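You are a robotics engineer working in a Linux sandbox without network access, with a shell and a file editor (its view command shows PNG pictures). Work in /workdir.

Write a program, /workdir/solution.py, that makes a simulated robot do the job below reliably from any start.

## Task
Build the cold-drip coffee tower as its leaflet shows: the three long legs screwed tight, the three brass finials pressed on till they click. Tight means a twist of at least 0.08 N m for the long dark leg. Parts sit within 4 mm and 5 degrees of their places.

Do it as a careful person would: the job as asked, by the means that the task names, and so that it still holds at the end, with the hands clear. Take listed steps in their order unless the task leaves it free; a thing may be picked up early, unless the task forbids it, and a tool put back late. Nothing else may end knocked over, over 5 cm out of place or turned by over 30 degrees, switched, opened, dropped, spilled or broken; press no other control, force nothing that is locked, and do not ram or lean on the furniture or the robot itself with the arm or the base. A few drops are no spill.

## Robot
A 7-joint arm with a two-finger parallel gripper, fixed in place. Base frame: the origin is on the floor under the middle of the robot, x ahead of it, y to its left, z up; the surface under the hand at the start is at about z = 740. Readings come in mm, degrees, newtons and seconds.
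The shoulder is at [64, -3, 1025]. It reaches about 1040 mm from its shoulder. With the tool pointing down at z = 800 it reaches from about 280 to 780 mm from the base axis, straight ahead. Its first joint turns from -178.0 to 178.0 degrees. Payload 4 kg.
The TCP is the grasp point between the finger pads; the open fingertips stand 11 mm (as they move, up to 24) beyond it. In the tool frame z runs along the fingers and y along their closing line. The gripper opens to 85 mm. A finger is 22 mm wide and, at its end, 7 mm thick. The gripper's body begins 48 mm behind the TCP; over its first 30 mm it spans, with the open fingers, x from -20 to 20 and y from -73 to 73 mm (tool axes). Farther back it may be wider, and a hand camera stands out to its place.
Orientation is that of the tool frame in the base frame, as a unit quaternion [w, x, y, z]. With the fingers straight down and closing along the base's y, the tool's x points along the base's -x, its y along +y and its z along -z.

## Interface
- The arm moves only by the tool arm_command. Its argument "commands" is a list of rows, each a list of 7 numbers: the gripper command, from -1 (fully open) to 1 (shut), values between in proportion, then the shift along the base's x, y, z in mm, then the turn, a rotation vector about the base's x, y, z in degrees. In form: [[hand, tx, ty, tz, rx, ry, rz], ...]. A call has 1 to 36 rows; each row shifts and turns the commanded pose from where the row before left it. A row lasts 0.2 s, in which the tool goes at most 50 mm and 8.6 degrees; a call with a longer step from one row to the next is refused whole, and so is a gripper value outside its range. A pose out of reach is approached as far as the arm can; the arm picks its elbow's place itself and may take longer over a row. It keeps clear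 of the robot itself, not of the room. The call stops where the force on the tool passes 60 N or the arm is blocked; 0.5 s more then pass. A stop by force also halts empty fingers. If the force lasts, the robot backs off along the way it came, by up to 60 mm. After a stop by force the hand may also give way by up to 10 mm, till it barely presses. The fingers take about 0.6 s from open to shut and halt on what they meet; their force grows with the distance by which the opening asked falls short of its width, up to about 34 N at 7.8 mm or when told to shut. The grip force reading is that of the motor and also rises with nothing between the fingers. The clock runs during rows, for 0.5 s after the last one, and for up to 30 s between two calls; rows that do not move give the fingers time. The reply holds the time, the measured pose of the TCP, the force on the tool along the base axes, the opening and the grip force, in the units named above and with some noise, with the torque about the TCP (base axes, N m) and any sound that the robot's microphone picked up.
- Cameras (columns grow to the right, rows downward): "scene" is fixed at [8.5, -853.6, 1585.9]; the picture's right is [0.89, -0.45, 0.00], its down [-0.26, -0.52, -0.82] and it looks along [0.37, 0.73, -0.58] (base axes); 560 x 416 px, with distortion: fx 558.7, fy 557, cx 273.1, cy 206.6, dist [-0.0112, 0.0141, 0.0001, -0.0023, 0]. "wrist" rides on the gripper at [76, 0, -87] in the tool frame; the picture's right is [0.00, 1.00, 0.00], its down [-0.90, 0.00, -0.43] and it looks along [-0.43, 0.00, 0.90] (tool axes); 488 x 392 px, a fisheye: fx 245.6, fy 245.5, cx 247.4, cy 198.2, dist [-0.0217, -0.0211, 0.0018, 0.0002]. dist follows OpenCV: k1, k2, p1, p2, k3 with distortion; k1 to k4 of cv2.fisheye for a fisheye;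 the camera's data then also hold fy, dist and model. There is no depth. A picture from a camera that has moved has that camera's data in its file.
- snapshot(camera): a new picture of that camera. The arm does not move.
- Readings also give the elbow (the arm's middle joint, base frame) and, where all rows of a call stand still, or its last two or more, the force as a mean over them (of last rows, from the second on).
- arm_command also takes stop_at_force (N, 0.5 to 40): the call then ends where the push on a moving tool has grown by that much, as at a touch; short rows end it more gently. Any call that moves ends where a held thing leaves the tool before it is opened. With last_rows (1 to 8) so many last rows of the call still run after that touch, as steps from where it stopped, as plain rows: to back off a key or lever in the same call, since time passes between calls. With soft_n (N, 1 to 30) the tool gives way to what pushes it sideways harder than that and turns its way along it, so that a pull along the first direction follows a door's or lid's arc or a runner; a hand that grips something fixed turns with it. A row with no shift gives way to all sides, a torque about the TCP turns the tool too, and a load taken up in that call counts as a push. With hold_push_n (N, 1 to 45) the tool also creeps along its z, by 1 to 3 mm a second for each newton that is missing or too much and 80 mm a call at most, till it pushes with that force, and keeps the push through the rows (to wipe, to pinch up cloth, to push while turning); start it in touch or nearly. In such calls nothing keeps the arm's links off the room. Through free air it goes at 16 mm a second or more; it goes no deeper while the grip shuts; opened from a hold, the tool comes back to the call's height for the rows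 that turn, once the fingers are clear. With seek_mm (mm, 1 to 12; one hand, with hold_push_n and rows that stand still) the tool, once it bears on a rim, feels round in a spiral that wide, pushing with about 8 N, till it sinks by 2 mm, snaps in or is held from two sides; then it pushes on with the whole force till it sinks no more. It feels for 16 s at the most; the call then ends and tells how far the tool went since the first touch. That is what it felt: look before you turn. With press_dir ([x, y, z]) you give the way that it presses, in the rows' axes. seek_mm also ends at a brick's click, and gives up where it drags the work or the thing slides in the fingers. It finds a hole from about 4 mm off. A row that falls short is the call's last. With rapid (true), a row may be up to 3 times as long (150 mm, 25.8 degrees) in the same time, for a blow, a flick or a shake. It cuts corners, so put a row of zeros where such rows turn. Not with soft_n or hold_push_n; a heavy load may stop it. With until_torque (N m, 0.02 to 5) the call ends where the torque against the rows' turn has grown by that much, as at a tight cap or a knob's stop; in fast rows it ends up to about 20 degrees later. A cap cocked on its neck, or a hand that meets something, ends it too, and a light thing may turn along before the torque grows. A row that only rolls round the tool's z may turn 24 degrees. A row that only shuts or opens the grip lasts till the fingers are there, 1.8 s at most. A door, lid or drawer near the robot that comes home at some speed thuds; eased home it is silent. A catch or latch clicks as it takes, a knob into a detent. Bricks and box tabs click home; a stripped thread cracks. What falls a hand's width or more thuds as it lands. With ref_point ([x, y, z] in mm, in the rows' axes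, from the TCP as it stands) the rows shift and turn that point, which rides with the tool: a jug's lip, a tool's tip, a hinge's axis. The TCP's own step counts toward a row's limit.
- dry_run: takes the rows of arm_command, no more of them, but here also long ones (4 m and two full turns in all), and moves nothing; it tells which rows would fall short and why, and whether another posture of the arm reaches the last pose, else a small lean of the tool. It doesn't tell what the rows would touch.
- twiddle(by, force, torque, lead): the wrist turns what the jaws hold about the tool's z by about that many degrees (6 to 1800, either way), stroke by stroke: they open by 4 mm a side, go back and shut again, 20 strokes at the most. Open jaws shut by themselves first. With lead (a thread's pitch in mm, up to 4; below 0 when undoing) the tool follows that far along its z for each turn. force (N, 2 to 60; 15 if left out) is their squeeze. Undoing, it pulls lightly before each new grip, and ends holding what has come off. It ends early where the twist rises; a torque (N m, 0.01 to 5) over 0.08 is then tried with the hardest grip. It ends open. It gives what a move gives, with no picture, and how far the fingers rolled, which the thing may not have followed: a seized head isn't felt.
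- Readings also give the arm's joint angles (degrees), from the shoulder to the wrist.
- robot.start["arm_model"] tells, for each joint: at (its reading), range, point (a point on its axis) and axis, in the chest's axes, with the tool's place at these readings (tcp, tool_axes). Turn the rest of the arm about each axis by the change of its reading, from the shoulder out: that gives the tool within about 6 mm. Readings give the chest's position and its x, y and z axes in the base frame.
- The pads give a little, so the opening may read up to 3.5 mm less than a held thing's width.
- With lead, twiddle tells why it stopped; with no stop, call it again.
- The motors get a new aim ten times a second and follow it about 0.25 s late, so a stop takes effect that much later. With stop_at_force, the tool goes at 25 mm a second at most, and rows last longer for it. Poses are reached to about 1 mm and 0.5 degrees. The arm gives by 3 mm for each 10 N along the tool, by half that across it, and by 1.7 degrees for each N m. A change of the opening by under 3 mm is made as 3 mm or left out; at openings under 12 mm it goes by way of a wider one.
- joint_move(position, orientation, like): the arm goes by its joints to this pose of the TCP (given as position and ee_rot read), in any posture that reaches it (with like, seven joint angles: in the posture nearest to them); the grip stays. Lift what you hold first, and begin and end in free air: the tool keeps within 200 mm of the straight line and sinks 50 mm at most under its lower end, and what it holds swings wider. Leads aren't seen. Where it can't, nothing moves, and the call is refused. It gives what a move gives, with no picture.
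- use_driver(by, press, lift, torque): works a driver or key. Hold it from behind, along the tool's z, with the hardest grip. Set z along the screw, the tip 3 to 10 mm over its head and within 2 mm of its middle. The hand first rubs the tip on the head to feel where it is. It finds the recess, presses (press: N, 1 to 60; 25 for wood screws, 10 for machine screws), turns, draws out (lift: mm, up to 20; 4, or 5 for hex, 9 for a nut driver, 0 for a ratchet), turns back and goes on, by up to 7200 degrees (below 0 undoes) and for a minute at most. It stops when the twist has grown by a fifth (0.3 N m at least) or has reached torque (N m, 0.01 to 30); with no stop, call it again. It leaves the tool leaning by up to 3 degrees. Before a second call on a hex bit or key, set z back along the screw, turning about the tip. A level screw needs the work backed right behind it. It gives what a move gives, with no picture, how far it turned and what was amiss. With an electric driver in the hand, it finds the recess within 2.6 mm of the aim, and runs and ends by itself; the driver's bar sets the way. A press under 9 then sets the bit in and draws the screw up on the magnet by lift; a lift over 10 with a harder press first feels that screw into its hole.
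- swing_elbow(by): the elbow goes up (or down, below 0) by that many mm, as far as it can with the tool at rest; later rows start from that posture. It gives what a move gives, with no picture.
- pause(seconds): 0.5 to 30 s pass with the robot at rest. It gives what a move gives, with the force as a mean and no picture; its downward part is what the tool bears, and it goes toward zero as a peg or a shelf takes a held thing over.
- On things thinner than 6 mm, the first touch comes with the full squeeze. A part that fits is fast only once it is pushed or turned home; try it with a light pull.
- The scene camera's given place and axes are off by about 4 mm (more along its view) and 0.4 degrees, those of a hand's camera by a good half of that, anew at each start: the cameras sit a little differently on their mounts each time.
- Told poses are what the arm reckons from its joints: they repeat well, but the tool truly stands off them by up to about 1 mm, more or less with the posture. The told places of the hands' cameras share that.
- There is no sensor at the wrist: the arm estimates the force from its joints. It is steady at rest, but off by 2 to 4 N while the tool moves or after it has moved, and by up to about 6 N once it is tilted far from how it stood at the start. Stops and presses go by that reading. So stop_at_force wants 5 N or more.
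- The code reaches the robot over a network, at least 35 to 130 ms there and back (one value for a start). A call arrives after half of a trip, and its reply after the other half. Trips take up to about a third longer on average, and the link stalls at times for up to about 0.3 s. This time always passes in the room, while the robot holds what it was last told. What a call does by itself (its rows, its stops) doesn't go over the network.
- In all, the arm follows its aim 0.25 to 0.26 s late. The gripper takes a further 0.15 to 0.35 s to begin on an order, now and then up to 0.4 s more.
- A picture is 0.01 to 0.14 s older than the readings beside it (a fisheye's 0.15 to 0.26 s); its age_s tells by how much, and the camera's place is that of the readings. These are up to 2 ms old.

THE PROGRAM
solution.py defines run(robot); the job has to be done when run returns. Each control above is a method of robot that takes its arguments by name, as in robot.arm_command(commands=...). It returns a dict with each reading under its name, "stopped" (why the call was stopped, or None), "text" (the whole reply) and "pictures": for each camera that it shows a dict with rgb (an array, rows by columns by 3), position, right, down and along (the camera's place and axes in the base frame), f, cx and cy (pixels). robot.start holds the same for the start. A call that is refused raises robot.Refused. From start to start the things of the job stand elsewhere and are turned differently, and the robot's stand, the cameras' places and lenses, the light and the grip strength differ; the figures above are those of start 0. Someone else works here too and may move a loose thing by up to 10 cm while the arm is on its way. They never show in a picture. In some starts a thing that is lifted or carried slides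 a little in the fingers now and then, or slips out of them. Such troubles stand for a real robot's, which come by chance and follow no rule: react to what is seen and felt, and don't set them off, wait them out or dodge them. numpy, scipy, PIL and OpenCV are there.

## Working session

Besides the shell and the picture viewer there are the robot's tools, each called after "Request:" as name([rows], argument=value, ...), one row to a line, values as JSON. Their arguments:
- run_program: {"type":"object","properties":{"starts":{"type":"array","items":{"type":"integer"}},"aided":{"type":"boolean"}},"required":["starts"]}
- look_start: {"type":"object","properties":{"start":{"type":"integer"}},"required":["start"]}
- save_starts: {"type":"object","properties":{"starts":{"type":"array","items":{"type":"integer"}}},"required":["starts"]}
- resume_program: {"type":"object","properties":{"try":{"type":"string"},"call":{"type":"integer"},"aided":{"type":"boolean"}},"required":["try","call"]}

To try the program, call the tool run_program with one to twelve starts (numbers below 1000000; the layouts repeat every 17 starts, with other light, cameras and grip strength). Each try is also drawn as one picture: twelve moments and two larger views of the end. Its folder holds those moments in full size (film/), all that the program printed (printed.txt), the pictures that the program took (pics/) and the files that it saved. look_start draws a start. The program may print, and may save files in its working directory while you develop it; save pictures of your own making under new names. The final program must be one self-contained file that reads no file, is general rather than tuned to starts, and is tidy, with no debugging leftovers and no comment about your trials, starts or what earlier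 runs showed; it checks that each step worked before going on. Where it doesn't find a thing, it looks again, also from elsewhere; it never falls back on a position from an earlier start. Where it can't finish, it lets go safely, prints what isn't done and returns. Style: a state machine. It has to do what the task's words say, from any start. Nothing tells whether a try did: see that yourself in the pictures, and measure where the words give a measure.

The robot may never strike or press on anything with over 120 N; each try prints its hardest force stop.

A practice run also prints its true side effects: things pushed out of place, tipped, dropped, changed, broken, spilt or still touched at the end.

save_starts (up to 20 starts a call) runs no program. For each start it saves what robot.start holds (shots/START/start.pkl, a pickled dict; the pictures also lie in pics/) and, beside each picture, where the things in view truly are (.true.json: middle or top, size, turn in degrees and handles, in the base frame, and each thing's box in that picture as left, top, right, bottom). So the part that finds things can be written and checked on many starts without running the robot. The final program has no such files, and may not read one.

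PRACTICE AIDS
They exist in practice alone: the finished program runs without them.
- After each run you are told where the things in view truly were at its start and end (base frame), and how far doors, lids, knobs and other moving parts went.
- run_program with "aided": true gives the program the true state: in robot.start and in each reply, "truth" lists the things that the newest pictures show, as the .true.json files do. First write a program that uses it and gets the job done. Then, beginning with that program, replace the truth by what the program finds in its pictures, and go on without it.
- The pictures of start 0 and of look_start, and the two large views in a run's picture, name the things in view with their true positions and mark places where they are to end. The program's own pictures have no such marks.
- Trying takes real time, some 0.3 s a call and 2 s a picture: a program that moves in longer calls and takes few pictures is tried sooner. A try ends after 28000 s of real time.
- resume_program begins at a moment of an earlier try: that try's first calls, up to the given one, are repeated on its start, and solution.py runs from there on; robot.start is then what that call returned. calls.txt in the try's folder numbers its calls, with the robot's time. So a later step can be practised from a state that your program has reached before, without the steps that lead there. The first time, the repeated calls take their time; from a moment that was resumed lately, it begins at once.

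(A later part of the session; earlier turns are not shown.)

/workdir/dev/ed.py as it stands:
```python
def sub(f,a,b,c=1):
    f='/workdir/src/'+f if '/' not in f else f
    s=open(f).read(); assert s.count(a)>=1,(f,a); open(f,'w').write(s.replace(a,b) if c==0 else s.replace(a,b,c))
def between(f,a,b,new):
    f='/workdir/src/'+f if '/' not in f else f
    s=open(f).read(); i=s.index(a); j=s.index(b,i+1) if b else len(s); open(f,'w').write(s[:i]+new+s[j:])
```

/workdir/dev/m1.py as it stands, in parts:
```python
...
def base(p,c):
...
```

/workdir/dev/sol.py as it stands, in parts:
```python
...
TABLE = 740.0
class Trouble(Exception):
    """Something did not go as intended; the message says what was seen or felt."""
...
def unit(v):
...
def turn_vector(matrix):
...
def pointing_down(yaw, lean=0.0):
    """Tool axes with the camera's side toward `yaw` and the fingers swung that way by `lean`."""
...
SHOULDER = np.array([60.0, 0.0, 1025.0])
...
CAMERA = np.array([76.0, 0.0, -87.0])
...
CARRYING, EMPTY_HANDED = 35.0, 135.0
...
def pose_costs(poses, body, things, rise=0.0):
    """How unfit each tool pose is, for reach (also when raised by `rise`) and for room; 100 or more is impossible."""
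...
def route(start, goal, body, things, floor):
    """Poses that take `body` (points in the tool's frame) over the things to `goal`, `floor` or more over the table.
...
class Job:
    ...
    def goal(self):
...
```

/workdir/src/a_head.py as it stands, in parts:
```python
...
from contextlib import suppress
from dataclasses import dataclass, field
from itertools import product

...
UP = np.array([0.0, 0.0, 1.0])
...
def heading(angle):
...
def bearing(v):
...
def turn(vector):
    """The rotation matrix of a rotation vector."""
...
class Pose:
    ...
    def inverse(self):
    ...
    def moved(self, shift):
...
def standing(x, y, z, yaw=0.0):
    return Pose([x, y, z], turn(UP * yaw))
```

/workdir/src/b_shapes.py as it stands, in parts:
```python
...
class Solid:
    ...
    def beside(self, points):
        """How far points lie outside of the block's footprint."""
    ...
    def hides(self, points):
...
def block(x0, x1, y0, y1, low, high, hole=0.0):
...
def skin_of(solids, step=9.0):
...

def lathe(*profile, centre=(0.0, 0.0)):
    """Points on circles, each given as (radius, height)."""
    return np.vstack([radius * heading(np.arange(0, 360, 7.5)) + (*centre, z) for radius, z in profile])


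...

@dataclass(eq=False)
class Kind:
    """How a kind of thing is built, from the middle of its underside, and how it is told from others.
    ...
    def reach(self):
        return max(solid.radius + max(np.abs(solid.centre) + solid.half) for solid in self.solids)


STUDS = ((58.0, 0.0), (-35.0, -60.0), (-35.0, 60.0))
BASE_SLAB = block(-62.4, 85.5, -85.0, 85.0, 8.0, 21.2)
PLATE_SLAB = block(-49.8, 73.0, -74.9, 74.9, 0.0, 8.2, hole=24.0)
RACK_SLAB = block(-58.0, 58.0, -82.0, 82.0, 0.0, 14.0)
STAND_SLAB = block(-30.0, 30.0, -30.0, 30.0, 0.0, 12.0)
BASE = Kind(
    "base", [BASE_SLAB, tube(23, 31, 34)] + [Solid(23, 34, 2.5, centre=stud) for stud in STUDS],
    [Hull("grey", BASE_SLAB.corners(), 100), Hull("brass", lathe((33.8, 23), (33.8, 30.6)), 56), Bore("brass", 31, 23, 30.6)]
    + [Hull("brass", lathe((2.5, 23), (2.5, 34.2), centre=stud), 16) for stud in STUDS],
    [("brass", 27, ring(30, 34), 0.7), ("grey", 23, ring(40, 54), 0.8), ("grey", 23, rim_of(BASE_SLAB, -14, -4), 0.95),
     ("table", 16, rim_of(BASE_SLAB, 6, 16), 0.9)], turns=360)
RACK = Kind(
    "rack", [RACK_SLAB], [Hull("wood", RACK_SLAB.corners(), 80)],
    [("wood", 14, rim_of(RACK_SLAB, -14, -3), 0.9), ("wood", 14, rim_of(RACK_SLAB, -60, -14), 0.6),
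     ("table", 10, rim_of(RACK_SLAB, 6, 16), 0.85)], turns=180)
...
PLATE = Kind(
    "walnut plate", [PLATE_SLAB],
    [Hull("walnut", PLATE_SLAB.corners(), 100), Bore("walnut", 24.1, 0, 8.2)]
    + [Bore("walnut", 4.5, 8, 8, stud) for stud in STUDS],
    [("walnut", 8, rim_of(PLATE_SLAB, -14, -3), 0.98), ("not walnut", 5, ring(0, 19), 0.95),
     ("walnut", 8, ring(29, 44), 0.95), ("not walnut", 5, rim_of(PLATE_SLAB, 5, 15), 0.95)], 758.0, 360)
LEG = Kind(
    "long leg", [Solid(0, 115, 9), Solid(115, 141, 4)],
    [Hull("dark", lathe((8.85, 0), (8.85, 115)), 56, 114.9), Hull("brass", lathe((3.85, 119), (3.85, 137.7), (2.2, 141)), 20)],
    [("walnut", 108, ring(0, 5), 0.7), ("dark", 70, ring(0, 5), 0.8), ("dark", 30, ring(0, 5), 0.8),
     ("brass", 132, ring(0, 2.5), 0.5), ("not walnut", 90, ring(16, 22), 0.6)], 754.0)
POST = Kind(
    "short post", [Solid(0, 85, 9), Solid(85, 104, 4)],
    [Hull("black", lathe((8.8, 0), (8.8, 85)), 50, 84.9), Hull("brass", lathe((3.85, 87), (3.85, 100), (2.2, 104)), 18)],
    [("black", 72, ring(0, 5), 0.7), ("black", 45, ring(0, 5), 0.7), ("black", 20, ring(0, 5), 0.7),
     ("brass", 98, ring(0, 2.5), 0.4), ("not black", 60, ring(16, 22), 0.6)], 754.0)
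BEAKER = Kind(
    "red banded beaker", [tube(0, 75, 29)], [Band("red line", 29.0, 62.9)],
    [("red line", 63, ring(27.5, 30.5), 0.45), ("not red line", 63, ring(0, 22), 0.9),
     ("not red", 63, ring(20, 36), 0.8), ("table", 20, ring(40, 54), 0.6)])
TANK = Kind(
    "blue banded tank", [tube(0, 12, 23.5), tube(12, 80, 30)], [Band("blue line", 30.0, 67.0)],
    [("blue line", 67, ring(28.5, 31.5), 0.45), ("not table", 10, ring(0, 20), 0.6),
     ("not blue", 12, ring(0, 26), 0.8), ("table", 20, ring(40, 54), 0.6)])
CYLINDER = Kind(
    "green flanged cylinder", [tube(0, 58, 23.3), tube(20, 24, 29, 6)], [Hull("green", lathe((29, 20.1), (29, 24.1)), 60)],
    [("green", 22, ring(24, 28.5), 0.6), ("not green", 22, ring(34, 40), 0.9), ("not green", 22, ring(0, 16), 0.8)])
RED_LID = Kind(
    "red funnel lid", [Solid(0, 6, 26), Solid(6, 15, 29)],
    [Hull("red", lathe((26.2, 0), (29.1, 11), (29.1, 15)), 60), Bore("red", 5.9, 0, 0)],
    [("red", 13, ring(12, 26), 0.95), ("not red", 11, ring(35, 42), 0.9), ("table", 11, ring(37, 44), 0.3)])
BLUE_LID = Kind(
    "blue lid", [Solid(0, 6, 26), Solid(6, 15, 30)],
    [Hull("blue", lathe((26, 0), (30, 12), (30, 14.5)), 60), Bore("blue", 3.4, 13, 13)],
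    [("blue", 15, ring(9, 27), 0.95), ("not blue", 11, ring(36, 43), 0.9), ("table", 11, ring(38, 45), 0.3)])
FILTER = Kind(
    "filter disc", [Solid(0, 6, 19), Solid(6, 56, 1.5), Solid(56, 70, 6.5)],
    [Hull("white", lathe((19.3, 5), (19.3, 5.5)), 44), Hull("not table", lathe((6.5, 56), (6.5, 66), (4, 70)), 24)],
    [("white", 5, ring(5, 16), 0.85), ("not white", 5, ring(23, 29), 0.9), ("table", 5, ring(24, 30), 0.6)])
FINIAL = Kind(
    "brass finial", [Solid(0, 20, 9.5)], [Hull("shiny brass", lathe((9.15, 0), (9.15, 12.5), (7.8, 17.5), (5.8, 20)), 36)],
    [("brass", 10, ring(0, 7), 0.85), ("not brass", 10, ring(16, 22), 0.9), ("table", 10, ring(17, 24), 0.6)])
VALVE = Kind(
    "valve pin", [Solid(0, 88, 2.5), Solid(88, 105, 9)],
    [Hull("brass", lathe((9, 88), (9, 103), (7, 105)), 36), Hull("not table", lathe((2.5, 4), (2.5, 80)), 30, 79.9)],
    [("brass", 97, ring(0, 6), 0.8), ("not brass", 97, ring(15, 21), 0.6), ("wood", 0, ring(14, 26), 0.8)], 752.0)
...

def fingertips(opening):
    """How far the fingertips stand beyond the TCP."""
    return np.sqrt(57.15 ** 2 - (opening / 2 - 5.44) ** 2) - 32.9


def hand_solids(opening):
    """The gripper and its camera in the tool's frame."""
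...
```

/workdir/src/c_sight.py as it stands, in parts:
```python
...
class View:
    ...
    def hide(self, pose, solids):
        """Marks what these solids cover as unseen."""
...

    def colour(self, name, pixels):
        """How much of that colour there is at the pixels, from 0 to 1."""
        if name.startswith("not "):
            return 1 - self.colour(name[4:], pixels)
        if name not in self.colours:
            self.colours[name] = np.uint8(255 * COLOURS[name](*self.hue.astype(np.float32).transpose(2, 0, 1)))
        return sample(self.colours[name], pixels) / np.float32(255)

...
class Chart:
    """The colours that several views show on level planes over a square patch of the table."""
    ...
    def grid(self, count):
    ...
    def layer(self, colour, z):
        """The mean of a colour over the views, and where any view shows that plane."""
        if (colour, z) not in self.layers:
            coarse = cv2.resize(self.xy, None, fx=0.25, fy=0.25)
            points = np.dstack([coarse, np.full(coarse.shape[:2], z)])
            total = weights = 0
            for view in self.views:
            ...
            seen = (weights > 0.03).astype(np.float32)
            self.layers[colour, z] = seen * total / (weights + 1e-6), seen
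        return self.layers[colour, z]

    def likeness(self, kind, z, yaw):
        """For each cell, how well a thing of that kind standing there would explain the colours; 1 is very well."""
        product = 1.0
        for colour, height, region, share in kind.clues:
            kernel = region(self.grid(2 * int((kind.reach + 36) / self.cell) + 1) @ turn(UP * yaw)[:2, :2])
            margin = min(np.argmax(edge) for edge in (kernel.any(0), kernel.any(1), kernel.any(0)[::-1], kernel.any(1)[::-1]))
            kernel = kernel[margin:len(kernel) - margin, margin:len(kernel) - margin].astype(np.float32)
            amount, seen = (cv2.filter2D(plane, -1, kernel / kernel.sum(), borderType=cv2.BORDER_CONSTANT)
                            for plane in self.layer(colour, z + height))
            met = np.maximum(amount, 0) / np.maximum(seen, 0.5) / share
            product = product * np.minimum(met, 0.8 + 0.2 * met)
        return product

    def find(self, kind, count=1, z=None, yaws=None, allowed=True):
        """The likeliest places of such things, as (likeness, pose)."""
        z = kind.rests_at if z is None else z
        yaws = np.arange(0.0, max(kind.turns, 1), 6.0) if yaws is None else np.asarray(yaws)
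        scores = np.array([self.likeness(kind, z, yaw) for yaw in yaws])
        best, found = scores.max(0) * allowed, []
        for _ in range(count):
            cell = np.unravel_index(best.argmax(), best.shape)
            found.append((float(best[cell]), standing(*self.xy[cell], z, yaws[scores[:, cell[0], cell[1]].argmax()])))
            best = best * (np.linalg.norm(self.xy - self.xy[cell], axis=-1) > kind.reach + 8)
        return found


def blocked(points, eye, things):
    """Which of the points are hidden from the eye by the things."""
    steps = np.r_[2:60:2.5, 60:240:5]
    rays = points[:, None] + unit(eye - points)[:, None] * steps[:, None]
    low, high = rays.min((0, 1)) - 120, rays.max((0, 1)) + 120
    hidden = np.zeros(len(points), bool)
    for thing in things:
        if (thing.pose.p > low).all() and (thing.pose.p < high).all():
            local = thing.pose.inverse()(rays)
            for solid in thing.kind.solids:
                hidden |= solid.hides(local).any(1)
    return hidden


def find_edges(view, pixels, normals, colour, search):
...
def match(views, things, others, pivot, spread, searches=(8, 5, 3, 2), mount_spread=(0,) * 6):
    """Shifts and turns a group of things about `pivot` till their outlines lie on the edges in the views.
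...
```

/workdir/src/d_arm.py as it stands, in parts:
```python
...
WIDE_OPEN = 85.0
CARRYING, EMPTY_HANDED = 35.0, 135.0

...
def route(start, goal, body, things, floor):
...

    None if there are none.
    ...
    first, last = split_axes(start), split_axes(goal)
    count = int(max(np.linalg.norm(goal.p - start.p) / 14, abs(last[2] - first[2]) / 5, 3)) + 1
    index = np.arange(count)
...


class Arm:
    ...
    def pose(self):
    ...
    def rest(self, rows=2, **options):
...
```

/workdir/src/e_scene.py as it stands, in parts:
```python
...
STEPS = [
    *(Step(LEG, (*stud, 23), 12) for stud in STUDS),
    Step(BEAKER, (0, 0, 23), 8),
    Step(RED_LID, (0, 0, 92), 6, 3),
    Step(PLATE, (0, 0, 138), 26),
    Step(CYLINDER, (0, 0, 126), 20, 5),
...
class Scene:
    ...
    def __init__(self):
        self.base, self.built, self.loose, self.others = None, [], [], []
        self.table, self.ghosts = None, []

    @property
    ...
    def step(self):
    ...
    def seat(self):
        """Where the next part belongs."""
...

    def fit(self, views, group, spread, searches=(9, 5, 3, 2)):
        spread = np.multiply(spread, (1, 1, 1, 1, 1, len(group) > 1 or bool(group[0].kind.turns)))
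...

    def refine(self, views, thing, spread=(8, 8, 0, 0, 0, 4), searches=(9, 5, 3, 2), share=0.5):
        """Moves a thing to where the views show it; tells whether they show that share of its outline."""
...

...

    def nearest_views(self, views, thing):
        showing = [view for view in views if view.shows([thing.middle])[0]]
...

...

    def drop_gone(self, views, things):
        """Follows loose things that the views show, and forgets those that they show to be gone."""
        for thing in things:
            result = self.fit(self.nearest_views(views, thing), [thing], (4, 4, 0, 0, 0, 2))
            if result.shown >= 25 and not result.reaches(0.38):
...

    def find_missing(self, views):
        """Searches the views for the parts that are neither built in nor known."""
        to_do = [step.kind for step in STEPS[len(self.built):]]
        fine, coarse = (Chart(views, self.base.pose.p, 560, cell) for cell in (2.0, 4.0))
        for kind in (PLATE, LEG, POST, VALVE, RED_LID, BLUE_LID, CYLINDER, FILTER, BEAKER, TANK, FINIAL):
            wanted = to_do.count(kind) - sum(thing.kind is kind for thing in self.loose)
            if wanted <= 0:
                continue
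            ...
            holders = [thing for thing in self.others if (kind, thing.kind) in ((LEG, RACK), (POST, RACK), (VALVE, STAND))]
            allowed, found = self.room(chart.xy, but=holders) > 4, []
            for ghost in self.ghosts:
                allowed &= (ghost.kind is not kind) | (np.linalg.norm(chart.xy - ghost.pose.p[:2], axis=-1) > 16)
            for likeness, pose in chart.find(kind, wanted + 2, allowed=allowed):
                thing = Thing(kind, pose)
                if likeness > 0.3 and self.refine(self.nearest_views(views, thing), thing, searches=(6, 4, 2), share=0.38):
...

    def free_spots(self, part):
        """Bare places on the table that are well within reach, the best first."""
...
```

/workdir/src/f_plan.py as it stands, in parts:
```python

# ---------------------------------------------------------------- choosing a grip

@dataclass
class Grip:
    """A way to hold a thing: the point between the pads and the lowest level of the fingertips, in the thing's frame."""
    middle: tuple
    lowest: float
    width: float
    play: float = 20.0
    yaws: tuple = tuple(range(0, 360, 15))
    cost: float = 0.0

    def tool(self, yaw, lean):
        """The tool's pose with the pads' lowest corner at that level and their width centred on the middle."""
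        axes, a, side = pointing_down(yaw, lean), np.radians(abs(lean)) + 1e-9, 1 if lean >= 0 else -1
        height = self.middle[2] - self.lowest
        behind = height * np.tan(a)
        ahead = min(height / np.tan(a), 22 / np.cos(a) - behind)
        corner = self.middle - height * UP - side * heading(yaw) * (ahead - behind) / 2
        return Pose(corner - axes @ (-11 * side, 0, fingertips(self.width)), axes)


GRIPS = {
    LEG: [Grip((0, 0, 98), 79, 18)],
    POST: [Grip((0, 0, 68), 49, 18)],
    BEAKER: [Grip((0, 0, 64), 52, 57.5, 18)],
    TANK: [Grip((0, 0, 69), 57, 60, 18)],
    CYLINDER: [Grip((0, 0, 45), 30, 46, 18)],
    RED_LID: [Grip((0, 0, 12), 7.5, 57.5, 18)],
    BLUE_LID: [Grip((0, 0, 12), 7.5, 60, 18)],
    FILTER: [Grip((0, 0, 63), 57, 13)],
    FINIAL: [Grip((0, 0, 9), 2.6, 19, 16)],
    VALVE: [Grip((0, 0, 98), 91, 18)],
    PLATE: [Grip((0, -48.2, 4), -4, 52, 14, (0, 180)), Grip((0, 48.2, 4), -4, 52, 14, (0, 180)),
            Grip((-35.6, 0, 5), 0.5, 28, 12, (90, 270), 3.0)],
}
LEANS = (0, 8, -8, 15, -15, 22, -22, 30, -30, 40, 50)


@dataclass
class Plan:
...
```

```bash
cd /workdir; rm -rf dev/src_v2; cp -r src dev/src_v2; cd dev; cat > /tmp/e1.py <<'EOF'
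from ed import *
sub('a_head.py','from dataclasses import dataclass, field\n','from copy import copy\nfrom dataclasses import dataclass, field, replace\n')
sub('a_head.py','''    return Pose([x, y, z], turn(UP * yaw))
''','''    return Pose([x, y, z], turn(UP * yaw))


def tipped(tilt):
    return Pose((0, 0, 0), turn([0, tilt, 0]))
''')
sub('b_shapes.py','''def lathe(*profile, centre=(0.0, 0.0)):
    """Points on circles, each given as (radius, height)."""
    return np.vstack([radius * heading(np.arange(0, 360, 7.5)) + (*centre, z) for radius, z in profile])
''','''def lathe(*profile, centre=(0.0, 0.0), step=7.5):
    """Points on circles, each given as (radius, height)."""
    return np.vstack([radius * heading(np.arange(0, 360, step)) + (*centre, z) for radius, z in profile])
''')
sub('b_shapes.py','''        return max(solid.radius + max(np.abs(solid.centre) + solid.half) for solid in self.solids)
''','''        return max(solid.radius + max(np.abs(solid.centre) + solid.half) for solid in self.solids)

    def resting(self, tilt, yaw=0.0, level=0.0):
        """Its pose when it lies at that tilt on a level plane, with its middle over the origin."""
        x, z = tipped(tilt)((0, 0, self.height / 2))[0], tipped(tilt)(skin_of(self.solids))[:, 2].min()
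        return standing(0, 0, level, yaw) @ tipped(tilt).moved((-x, 0, -z))
''')
between('b_shapes.py','''@dataclass(eq=False)
class Thing:''','def fingertips','''def spine(low, high, aside=0.0):
    """Points along a thing's axis, or that far to both sides of it."""
    return np.array([(0, y, z) for z in np.linspace(low, high, int((high - low) / 14) + 3) for y in {aside, -aside}])


def hoop(radius, height):
    return lathe((radius, height), step=24)


# The tilts at which a part that has fallen comes to rest.
TILTS = {LEG: (90,), POST: (90,), BEAKER: (90, 180), TANK: (90, 180), CYLINDER: (99.5, 74, 180), FILTER: (102,),
         FINIAL: (90, 180), VALVE: (86,), RED_LID: (180,), BLUE_LID: (180,), PLATE: ()}

# Colours that show whichever way up a part is, as (colour, points, share of the points that have it).
PAINT = {
    LEG: [("walnut", spine(6, 110), 0.7), ("dark", spine(6, 110), 0.85), ("brass", spine(121, 137), 0.5),
          ("not walnut", spine(6, 110, 18), 0.7)],
    POST: [("black", spine(5, 80), 0.75), ("brass", spine(90, 100), 0.4), ("not black", spine(5, 80, 18), 0.7)],
    BEAKER: [("red line", hoop(29, 63), 0.45), ("not table", spine(6, 50, 12), 0.6), ("not red", spine(6, 70, 12), 0.8)],
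    TANK: [("blue line", hoop(30, 67), 0.45), ("not table", spine(6, 55, 12), 0.6), ("not blue", spine(6, 55, 12), 0.8)],
    CYLINDER: [("green", hoop(26.5, 22), 0.55), ("not green", hoop(38, 22), 0.8), ("not table", spine(34, 54, 10), 0.6)],
    FILTER: [("white", hoop(11, 4), 0.8), ("not white", hoop(28, 4), 0.7), ("not table", spine(59, 67), 0.8)],
    FINIAL: [("shiny brass", spine(4, 15, 4), 0.8), ("not brass", spine(-4, 24, 18), 0.85), ("not brass", spine(-14, -9), 0.6),
             ("not brass", spine(29, 34), 0.6)],
    VALVE: [("shiny brass", spine(91, 102, 4), 0.8), ("not brass", spine(84, 108, 18), 0.8), ("not table", spine(4, 82), 0.6),
            ("not brass", spine(20, 70, 10), 0.8)],
    RED_LID: [("red", hoop(19, 8), 0.95), ("not red", hoop(39, 8), 0.9)],
    BLUE_LID: [("blue", hoop(19, 8), 0.95), ("not blue", hoop(40, 8), 0.9)],
    PLATE: [("walnut", hoop(36, 8), 0.95), ("not walnut", hoop(14, 4), 0.9),
            ("walnut", block(-43, 66, -68, 68, 8, 8).skin(30)[:18], 0.95),
            ("not walnut", block(-59, 82, -84, 84, 4, 4).skin(30)[:22], 0.85)],
}


@dataclass(eq=False)
class Thing:
    kind: Kind
    pose: Pose

    @property
    def middle(self):
        return self.pose((0, 0, self.kind.height / 2))

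    @property
    def skin(self):
        return self.pose(skin_of(self.kind.solids))

    @property
    def upright(self):
        return self.pose.tilt < 45

    def straighten(self):
        """Drops a slight tilt, and rolls a round thing about its axis till its y is level."""
        if self.pose.tilt < 5:
            self.pose = standing(*self.middle - self.kind.height / 2 * UP, self.pose.yaw)
        elif not self.kind.turns:
            self.pose = standing(*self.pose.p, bearing(self.pose.R[:, 2])) @ tipped(self.pose.tilt)

    def obstacles(self):
        """Upright solids that take in the thing, each with its frame."""
        if self.pose.tilt < 6:
            return [(standing(*self.pose.p, self.pose.yaw), solid) for solid in self.kind.solids]
        frame = standing(*self.pose.p, bearing(self.pose.R[:, 2]))
        skins = [(frame.inverse() @ self.pose)(solid.skin()) for solid in self.kind.solids]
        return [(frame, block(*np.c_[points.min(0), points.max(0)].ravel())) for points in skins]


''')
sub('c_sight.py','''    def colour(self, name, pixels):''','''    def without(self, things):
        """The view with what these things cover marked as unseen."""
        view = copy(self)
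        view.open = self.open.copy()
        for thing in things:
            view.hide(thing.pose, thing.kind.solids)
        return view

    def colour(self, name, pixels):''')
sub('c_sight.py','''            self.layers[colour, z] = seen * total / (weights + 1e-6), seen
''','''            self.layers[colour, z] = np.array([seen * total / (weights + 1e-6), seen])
''')
between('c_sight.py','    def likeness(self, kind, z, yaw):','def blocked(','''    def likeness(self, kind, z, yaw):
        """For each cell, how well a thing of that kind standing there would explain the colours; 1 is very well."""
        likeness = 1.0
        for colour, height, region, share in kind.clues:
            kernel = region(self.grid(2 * int((kind.reach + 36) / self.cell) + 1) @ turn(UP * yaw)[:2, :2])
            margin = min(np.argmax(edge) for edge in (kernel.any(0), kernel.any(1), kernel.any(0)[::-1], kernel.any(1)[::-1]))
            kernel = kernel[margin:len(kernel) - margin, margin:len(kernel) - margin].astype(np.float32)
            likeness = likeness * agreement(*(cv2.filter2D(plane, -1, kernel / kernel.sum(), borderType=cv2.BORDER_CONSTANT)
                                              for plane in self.layer(colour, z + height)), share)
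        return likeness

    def paint_likeness(self, kind, pose):
        """The same for a part in any pose, shifted from the origin to each cell."""
        likeness = 1.0
        for colour, points, share in PAINT[kind]:
            cells = np.round(pose(points) / self.cell).astype(int)
            total = sum(np.roll(self.layer(colour, k * self.cell), (-i, -j), (1, 2)) for i, j, k in cells)
            likeness = likeness * agreement(*total / len(cells), share)
        return likeness

    def peaks(self, poses, scores, count, apart, allowed):
        """The likeliest places, as (likeness, pose), from a map of scores for each pose."""
        best, which = np.zeros(self.xy.shape[:2]), np.zeros(self.xy.shape[:2], int)
        for k, score in enumerate(scores):
            which[score > best] = k
            best = np.maximum(best, score)
        best, found = best * allowed, []
        for _ in range(count):
            cell = np.unravel_index(best.argmax(), best.shape)
            found.append((float(best[cell]), poses[which[cell]].moved((*self.xy[cell], 0))))
            best = best * (np.linalg.norm(self.xy - self.xy[cell], axis=-1) > apart)
        return found

    def find(self, kind, count=1, z=None, yaws=None, allowed=True):
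        z = kind.rests_at if z is None else z
        yaws = np.arange(0.0, max(kind.turns, 1), 6.0) if yaws is None else yaws
        return self.peaks([standing(0, 0, z, yaw) for yaw in yaws], (self.likeness(kind, z, yaw) for yaw in yaws),
                          count, kind.reach + 8, allowed)

    def find_fallen(self, kind, poses, count=1, allowed=True):
        return self.peaks(poses, (self.paint_likeness(kind, pose) for pose in poses), count, 30, allowed)


def agreement(amount, seen, share):
    """About 1 where the amount of a colour reaches the share that it should have of what is seen."""
    met = np.maximum(amount, 0) / np.maximum(seen, 0.5) / share
    return np.minimum(met, 0.8 + 0.2 * met)


''')
sub('d_arm.py','CARRYING, EMPTY_HANDED = 35.0, 135.0','CARRYING, EMPTY_HANDED = 27.0, 135.0')
sub('d_arm.py','''    count = int(max(np.linalg.norm(goal.p - start.p) / 14, abs(last[2] - first[2]) / 5, 3)) + 1''','''    count = int(max(np.linalg.norm(goal.p - start.p) / 14, np.linalg.norm((last - first)[2:]) / 5, 3)) + 1''')
EOF
python /tmp/e1.py; PYTHONPATH=. python /tmp/e1.py 2>&1 | tail -2; grep -c "def tipped" ../src/a_head.py
```

```text
1Traceback (most recent call last):
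  File "/tmp/e1.py", line 1, in <module>
    from ed import *
ModuleNotFoundError: No module named 'ed'
```

```bash
cd /workdir/dev; cat > /tmp/e2.py <<'EOF'
from ed import *
sub('e_scene.py','''        self.table, self.ghosts = None, []
''','''        self.table, self.ghosts, self.barred = None, [], []
''')
between('e_scene.py','    def fit(self','    def refine(','''    def lacks(self, kind):
        """How many parts of that kind are neither built in nor known."""
        return sum(step.kind is kind for step in STEPS) - sum(thing.kind is kind for thing in self.things())

    def fit(self, views, group, spread, searches=(9, 5, 3, 2), pivot=None):
        """Fits the outlines of a group of things, with a wide search and with a narrow one, and keeps the better."""
        last = group[-1]
        spread = np.multiply(spread, (1, 1, 1, 1, 1, len(group) > 1 or last.kind.turns > 0 or 45 < last.pose.tilt < 135))
        return max((match(views, group, self.things(but=group), pivot or standing(*last.middle), spread, way)
                    for way in (searches, (3, 2, 2))), key=lambda result: result.met)

''')
sub('e_scene.py','''        """Follows loose things that the views show, and forgets those that they show to be gone."""
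        for thing in things:
''','''        """Forgets the loose things that the views show to be gone."""
        for thing in list(self.loose):
''')
sub('e_scene.py','def drop_gone(self, views, things):','def drop_gone(self, views):')
sub('e_scene.py','''        to_do = [step.kind for step in STEPS[len(self.built):]]
''','''        views = [view.without(thing for thing in self.built if thing.kind in (PLATE, LEG, POST)) for view in views]
''')
sub('e_scene.py','''            wanted = to_do.count(kind) - sum(thing.kind is kind for thing in self.loose)
''','''            wanted = self.lacks(kind)
''')
sub('e_scene.py','''            allowed, found = self.room(chart.xy, but=holders) > 4, []
            for ghost in self.ghosts:
                allowed &= (ghost.kind is not kind) | (np.linalg.norm(chart.xy - ghost.pose.p[:2], axis=-1) > 16)
            for likeness, pose in chart.find(kind, wanted + 2, allowed=allowed):
''','''            found = []
            for likeness, pose in chart.find(kind, wanted + 2, allowed=self.vacant(chart.xy, kind, holders)):
''')
sub('e_scene.py','''    def nearest_views(''','''    def vacant(self, xy, kind, holders):
        """Which places are neither taken by a known thing nor have been searched in vain for that kind."""
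        vacant = self.room(xy, but=holders) > 4
        for ghost in self.ghosts:
            vacant &= (ghost.kind is not kind) | (np.linalg.norm(xy - ghost.middle[:2], axis=-1) > 16)
        return vacant

    def nearest_views(''')
between('e_scene.py','    def free_spots(',None,'''    def boards(self):
        """The flat things that a part can fall onto, each with the height of its top."""
        return {thing: thing.pose.p[2] + thing.kind.solids[0].high for thing in self.things()
                if thing.kind in (BASE, RACK, PLATE) and thing.pose.tilt < 5}

    def identify(self, views, part):
        """Finds which way up a part is that may have fallen; tells how well the views agree with that, up to 1."""
        kind, middle = part.kind, part.middle
        chart = Chart(views, middle, kind.height / 2 + kind.reach + 50, 1.5)
        levels = {TABLE, kind.rests_at} | {top for board, top in self.boards().items() if board is not part
                                           and board.kind.solids[0].beside(board.pose.inverse()(middle)) < 25}
        vacant = self.vacant(chart.xy, None, [part, *self.boards(), *self.others, *self.tower])
        vacant &= np.linalg.norm(chart.xy - middle[:2], axis=-1) < 50
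        guesses = [chart.find_fallen(kind, [kind.resting(tilt, yaw, level) for yaw in sector], allowed=vacant)[0]
                   for tilt, level in product((0, *TILTS[kind]), levels) for sector in headings(kind, tilt, 5)]
        guesses.sort(key=lambda guess: -guess[0])
        results = []
        for likeness, pose in guesses[:24]:
            if likeness >= 0.6 * guesses[0][0]:
                part.pose = pose
                for weight, spread in ((1.0, (4, 4, 0, 0, 0, 8)), (0.85, (4, 4, 4, 5, 5, 8))):
                    result = self.fit(views, [part], spread)
                    part.pose = result.change @ part.pose
                    results.append((weight * np.sqrt(likeness) * result.met / (result.shown + 10), part.pose))
        score, part.pose = max(results, key=lambda result: result[0])
        part.straighten()
        return score

    def find_fallen(self, views, kind):
        """Searches the views for a part that lies on its side or on top of something."""
        areas = [(self.base.pose.p, 560, (TABLE, TABLE + 15))]
        areas += [(board.pose.p, 120, (top,)) for board, top in self.boards().items() if top > TABLE + 40]
        guesses = []
        for centre, reach, levels in areas:
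            chart = Chart(views, centre, reach, 3.0)
            poses = [kind.resting(tilt, yaw, level) for tilt, level in product((0, *TILTS[kind]), levels)
                     for yaw in headings(kind, tilt, 7.5).ravel()]
            holders = [*self.boards(), *self.others] if kind is not PLATE else self.others
            guesses += chart.find_fallen(kind, poses, 3, self.vacant(chart.xy, kind, holders))
        parts = [Thing(kind, pose) for likeness, pose in sorted(guesses, key=lambda guess: -guess[0])[:3] if likeness > 0.2]
        scores = [self.identify(self.nearest_views(views, part), part) for part in parts]
        if max(scores, default=0) > 0.25:
            self.loose.append(parts[np.argmax(scores)])

    def free_spots(self, part):
        """Bare places on the table that are well within reach, the best first."""
        xy, reach = self.table.xy, part.kind.reach if part.upright else max(part.kind.reach, part.kind.height / 2)
        bare, wider = (cv2.blur(self.table.layer("table", TABLE)[0], (size, size)) for size in (int(reach / 2 + 15), 55))
        room = self.room(xy, but=[part]) - reach
        cost = (np.linalg.norm(xy - part.middle[:2], axis=-1) / 10 + np.maximum(80 - room, 0) + 60 * (1 - wider)
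                + np.maximum(np.abs(np.linalg.norm(xy - SHOULDER[:2], axis=-1) - 470) - 120, 0)
                + 1000 * ((bare < 0.9) | (room < 20)))
        for _ in range(6):
            if cost.min() < 1000:
                spot = xy[np.unravel_index(cost.argmin(), cost.shape)]
                cost = cost + 1000 * (np.linalg.norm(xy - spot, axis=-1) < 70)
                yield standing(*spot, TABLE)


def headings(kind, tilt, step):
    """The ways in which a thing at that tilt can be turned on the table, in sectors."""
    return np.arange(0, 360, step).reshape(8, -1) if kind.turns or tilt % 180 else np.zeros((1, 1))
''')
open('/workdir/src/f_plan.py','w').write('''

# ---------------------------------------------------------------- choosing a grip

ALL_ROUND = tuple(range(0, 360, 15))
LEANS = (0, 8, -8, 15, -15, 22, -22, 30, -30, 38, -38, 45, -45, 53, -53, 60)
HEADROOM, SLIDE = 35.0, 18.0


@dataclass
class Grip:
    """A way to hold a thing at some tilt: its point between the pads, and how far under that the fingertips go."""
    middle: tuple
    depth: float
    width: float
    play: float = 18.0
    yaws: tuple = ALL_ROUND
    cost: float = 0.0
    tilt: float = 0.0

    def tool(self, yaw, lean):
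        """The tool's pose in the thing's frame, with the pads' lowest corner at that depth and their width centred."""
        axes, a, side = pointing_down(yaw, lean), np.radians(abs(lean)) + 1e-9, 1 if lean >= 0 else -1
        behind = self.depth * np.tan(a)
        ahead = min(self.depth / np.tan(a), 22 / np.cos(a) - behind)
        corner = -self.depth * UP - side * heading(yaw) * (ahead - behind) / 2
        return tipped(-self.tilt).moved(self.middle) @ Pose(corner - axes @ (-11 * side, 0, fingertips(self.width)), axes)


def along(heights, depth, width, play=18.0):
    return [Grip((0, 0, z), depth, width, play, cost=0.7 * k) for k, z in enumerate(heights)]


GRIPS = {
    LEG: along([98], 19, 18, 20), POST: along([68], 19, 18, 20), BEAKER: along([64], 12, 57.5), TANK: along([69], 12, 60),
    CYLINDER: along([45], 15, 46), RED_LID: along([12], 4.5, 57.5), BLUE_LID: along([12], 4.5, 60),
    FILTER: along([63], 6, 13, 20), FINIAL: along([9], 6.4, 19, 16), VALVE: along([98], 7, 18, 20),
    PLATE: [Grip((0, y, 4), depth, 52, 14, (yaw,), cost) for y in (-48.2, 48.2) for yaw in (0, 180)
            for depth, cost in ((8, 0.0), (3, 4.0))] + [Grip((-35.6, 0, 5), 4.3, 28, 12, (yaw,), 3.0) for yaw in (90, 270)],
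}
LYING_GRIPS = {
    LEG: along([80, 55, 100, 25], 7.5, 18, 14), POST: along([55, 70, 35, 18], 7.5, 18, 14), BEAKER: along([48, 30], 12, 57.5),
    TANK: along([52, 34], 12, 60), CYLINDER: along([46], 10, 46), FILTER: along([63], 5, 13, 14),
    FINIAL: along([12], 7.5, 18.5, 14), VALVE: along([96], 7.5, 18, 14),
}
INVERTED_GRIPS = {
    BEAKER: along([20], 12, 57.5), TANK: along([26], 12, 60), CYLINDER: along([9], 8, 46), FINIAL: along([7], 7, 18.5, 14),
    RED_LID: along([10.5], 3.5, 57.5), BLUE_LID: along([10.5], 3.5, 60),
}


def grips_for(part):
    tilt = part.pose.tilt
    if part.upright:
        return GRIPS[part.kind]
    table, yaws = (LYING_GRIPS, (0,)) if tilt < 135 else (INVERTED_GRIPS, ALL_ROUND)
    return [replace(grip, tilt=tilt, yaws=np.add(yaws, side)) for grip in table.get(part.kind, ()) for side in (0, 180)]


@dataclass
class Plan:
    """The grip, the tool's pose in the part's frame, and the part's pose in the frame of the place that it goes to."""
    grip: Grip
    tool: Pose
    rest: Pose


def clutter(scene, part, grip, tool):
    """A cost for a way down that was barred before, or where the table beside a plate was not seen to be bare."""
    if any(np.linalg.norm(tool.p - other.p) < 30 and np.linalg.norm(turn_vector(tool.R @ other.R.T)) < 25 for other in scene.barred):
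        return 100.0
    if part.kind is not PLATE:
        return 0.0
    outward = unit(part.pose.R @ np.multiply(grip.middle, (1, 1, 0)))
    spot = tool((0, 0, fingertips(grip.width))) + outward * (grip.width / 2 + grip.play / 2 + 6)
    near = np.linalg.norm(scene.table.xy - spot[:2], axis=-1) < 8
    return 6.0 * (scene.table.layer("table", TABLE + 4)[0][near].sum() < 0.25 * near.sum())


def hover(part, grip):
    """The way from the grip up to where the fingers are over the part."""
    return (part.skin[:, 2].max() - part.pose(grip.middle)[2] + grip.depth + 15) * UP


def laden(part, hold, opening):
    """Points on the hand and on the part in it, also where the part would be after sliding in the fingers."""
    skin = skin_of(part.kind.solids)
    return np.vstack([skin_of(hand_solids(opening)), hold(skin), hold(skin - SLIDE * UP)])


def pick_costs(part, grip, lean, things):
    tools = [grip.tool(yaw, lean) for yaw in grip.yaws]
    points = tools[0].inverse()(skin_of(part.kind.solids, 4.0))
    if not part.upright and any(solid.hides(points).any() for solid in hand_solids(grip.width + 3)):
        return np.full(len(tools), 100.0)
    return pose_costs([part.pose @ tool for tool in tools], skin_of(hand_solids(grip.width + grip.play)), things,
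                      hover(part, grip)[2] + 5)


def boxed_in(scene, part):
    """Whether the tower, as it will stand when the part's turn comes, keeps the hand off the part."""
    before = STEPS[:max(k for k, step in enumerate(STEPS) if step.kind is part.kind)]
    tower = [scene.base] + [Thing(step.kind, scene.base.pose @ Pose(step.place)) for step in before]
    return not any(pick_costs(part, grip, lean, tower + scene.others).min() < 9 for lean in LEANS[:9] for grip in grips_for(part))


def make_plan(scene, part, place, rests, entry=0.0):
    """The best way to take a part to a place, in one of the poses `rests`; None if there is none."""
    everything = scene.things(but=[part])
    things = [thing for thing in everything if not (entry and thing is scene.host and thing.kind in (BEAKER, TANK))]
    nearby = [thing for thing in things if np.linalg.norm((thing.middle - part.middle)[:2]) < 180]
    options = []
    for lean, grip in product(LEANS, grips_for(part)):
        if options and min(option[0] for option in options) < abs(lean) / 8:
            break
        tools = [grip.tool(yaw, lean) for yaw in grip.yaws]
        ends = [rest @ tools[0] for rest in rests]
        slant = max(abs(lean), 180 - ends[0].tilt)
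        if slant > 63:
            continue
        picks = pick_costs(part, grip, lean, things if np.linalg.norm(part.pose.p - place.p) < 10 else everything)
        if picks.min() >= 100:
            continue
        places = pose_costs([place @ end for end in ends], skin_of(hand_solids(grip.width + 10)), things,
                            HEADROOM + max(entry, part.kind.height - grip.middle[2]))
        for tool, pick in zip(tools, picks):
            cost = pick + places.min() + grip.cost + slant / 8 + clutter(scene, part, grip, part.pose @ tool)
            if cost < 100:
                cost += 3 * blocked(part.middle[None], (part.pose @ tool)(CAMERA) + hover(part, grip), nearby)[0]
                options.append((cost, Plan(grip, tool, ends[places.argmin()] @ tool.inverse())))
    for _, plan in sorted(options, key=lambda option: option[0])[:12]:
        above = (place @ plan.rest @ plan.tool).moved((entry + HEADROOM) * UP)
        if route(part.pose @ plan.tool, above, laden(part, plan.tool.inverse(), plan.grip.width), everything, CARRYING):
            return plan
    return None


def plan_to_seat(scene, part):
    spins = (0,) if part.kind.turns else ALL_ROUND
    return make_plan(scene, part, scene.seat(), [standing(0, 0, 0, spin) for spin in spins], scene.step.entry)


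def plan_to_table(scene, part):
    """A free spot and a plan that put the part down upright, or else lying so that it can be stood up next."""
    kind, lying = part.kind, 45 <= part.pose.tilt < 135
    tilts = [0] * (part.pose.tilt < 135 and kind is not VALVE)
    if lying or not tilts:
        tilts.append(TILTS[kind][0] if kind in LYING_GRIPS else 72)
    for tilt, spot in product(tilts, list(scene.free_spots(part))):
        yaws = bearing(SHOULDER - spot.p) + np.arange(-45, 46, 15) if tilt % 72 else ALL_ROUND
        if tilt or not boxed_in(scene, Thing(kind, spot)):
            plan = make_plan(scene, part, spot, [kind.resting(tilt, yaw, 4) for yaw in yaws])
            if plan:
                return spot, plan
    raise Trouble(f"the hand cannot get at the {kind.name}")
''')
EOF
PYTHONPATH=. python /tmp/e2.py; cat replay.py; cat t8.py
```

```text
import sys,pickle,os
class Refused(Exception): pass
class End(BaseException): pass
def records(run):
    with open(f'/workdir/runs/{run}/rec.pkl','rb') as f:
        while True:
            try: yield pickle.load(f)
            except EOFError: return
class Replay:
    Refused=Refused
    def __init__(s,run): s.it=records(run); s.start=next(s.it)[2]; s.n=0; s.truth={}
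    def __getattr__(s,name):
        def call(**k):
            try: n,kk,o=next(s.it)
            except StopIteration: raise End('end')
            if n!=name: raise End(f'diverged at {s.n}: {name} vs {n}')
            s.n+=1; return o
        return call
# stock taking and planning on the 17 surveys
from lab import *
import sol
from t1 import views,K
from data import truth,survey
for k in map(int,sys.argv[1:]):
    t0=time.time(); V=views(survey(k)); T=truth(k); sc=Scene()
    l,p=Chart(V,(520,0),680,4.0).find(BASE)[0]; sc.base=Thing(BASE,p); sc.follow_tower(V[:11]); sc.find_others(V)
    sc.find_missing(V); s=f'{k} '+' '.join(f'{t.kind.name[:4]}{sc.base.pose.inverse()(t.pose.p)[:2].round()}{wrap(t.pose.yaw-sc.base.pose.yaw):.0f}' for t in sc.others)
    for n,kind in K.items():
        mine=[t for t in sc.loose if t.kind is kind]; need=sum(x.kind is kind for x in STEPS)
        e=max(min([np.linalg.norm((t.pose((11.6,0,0)) if kind is PLATE else t.pose.p)[:2]-q[:2]) for t in mine],default=999) for q in T[n])
        if e>6 or len(mine)!=need: s+=f' !{n} {len(mine)}/{need} e{e:.0f}'
    print(s,f'{time.time()-t0:.0f}s',flush=True)
    import pickle; sc.table.layer('table',TABLE); sc.table.layer('table',TABLE+4); sc.table.views=[]; sc.table.layers={a:b for a,b in sc.table.layers.items() if a[0]=='table'}
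    pickle.dump((sc.base.pose,[(t.kind.name,t.pose) for t in sc.loose],[(t.kind.name,t.pose) for t in sc.others],sc.table),open(f'/workdir/tmp/scene{k}.pkl','wb'))
```

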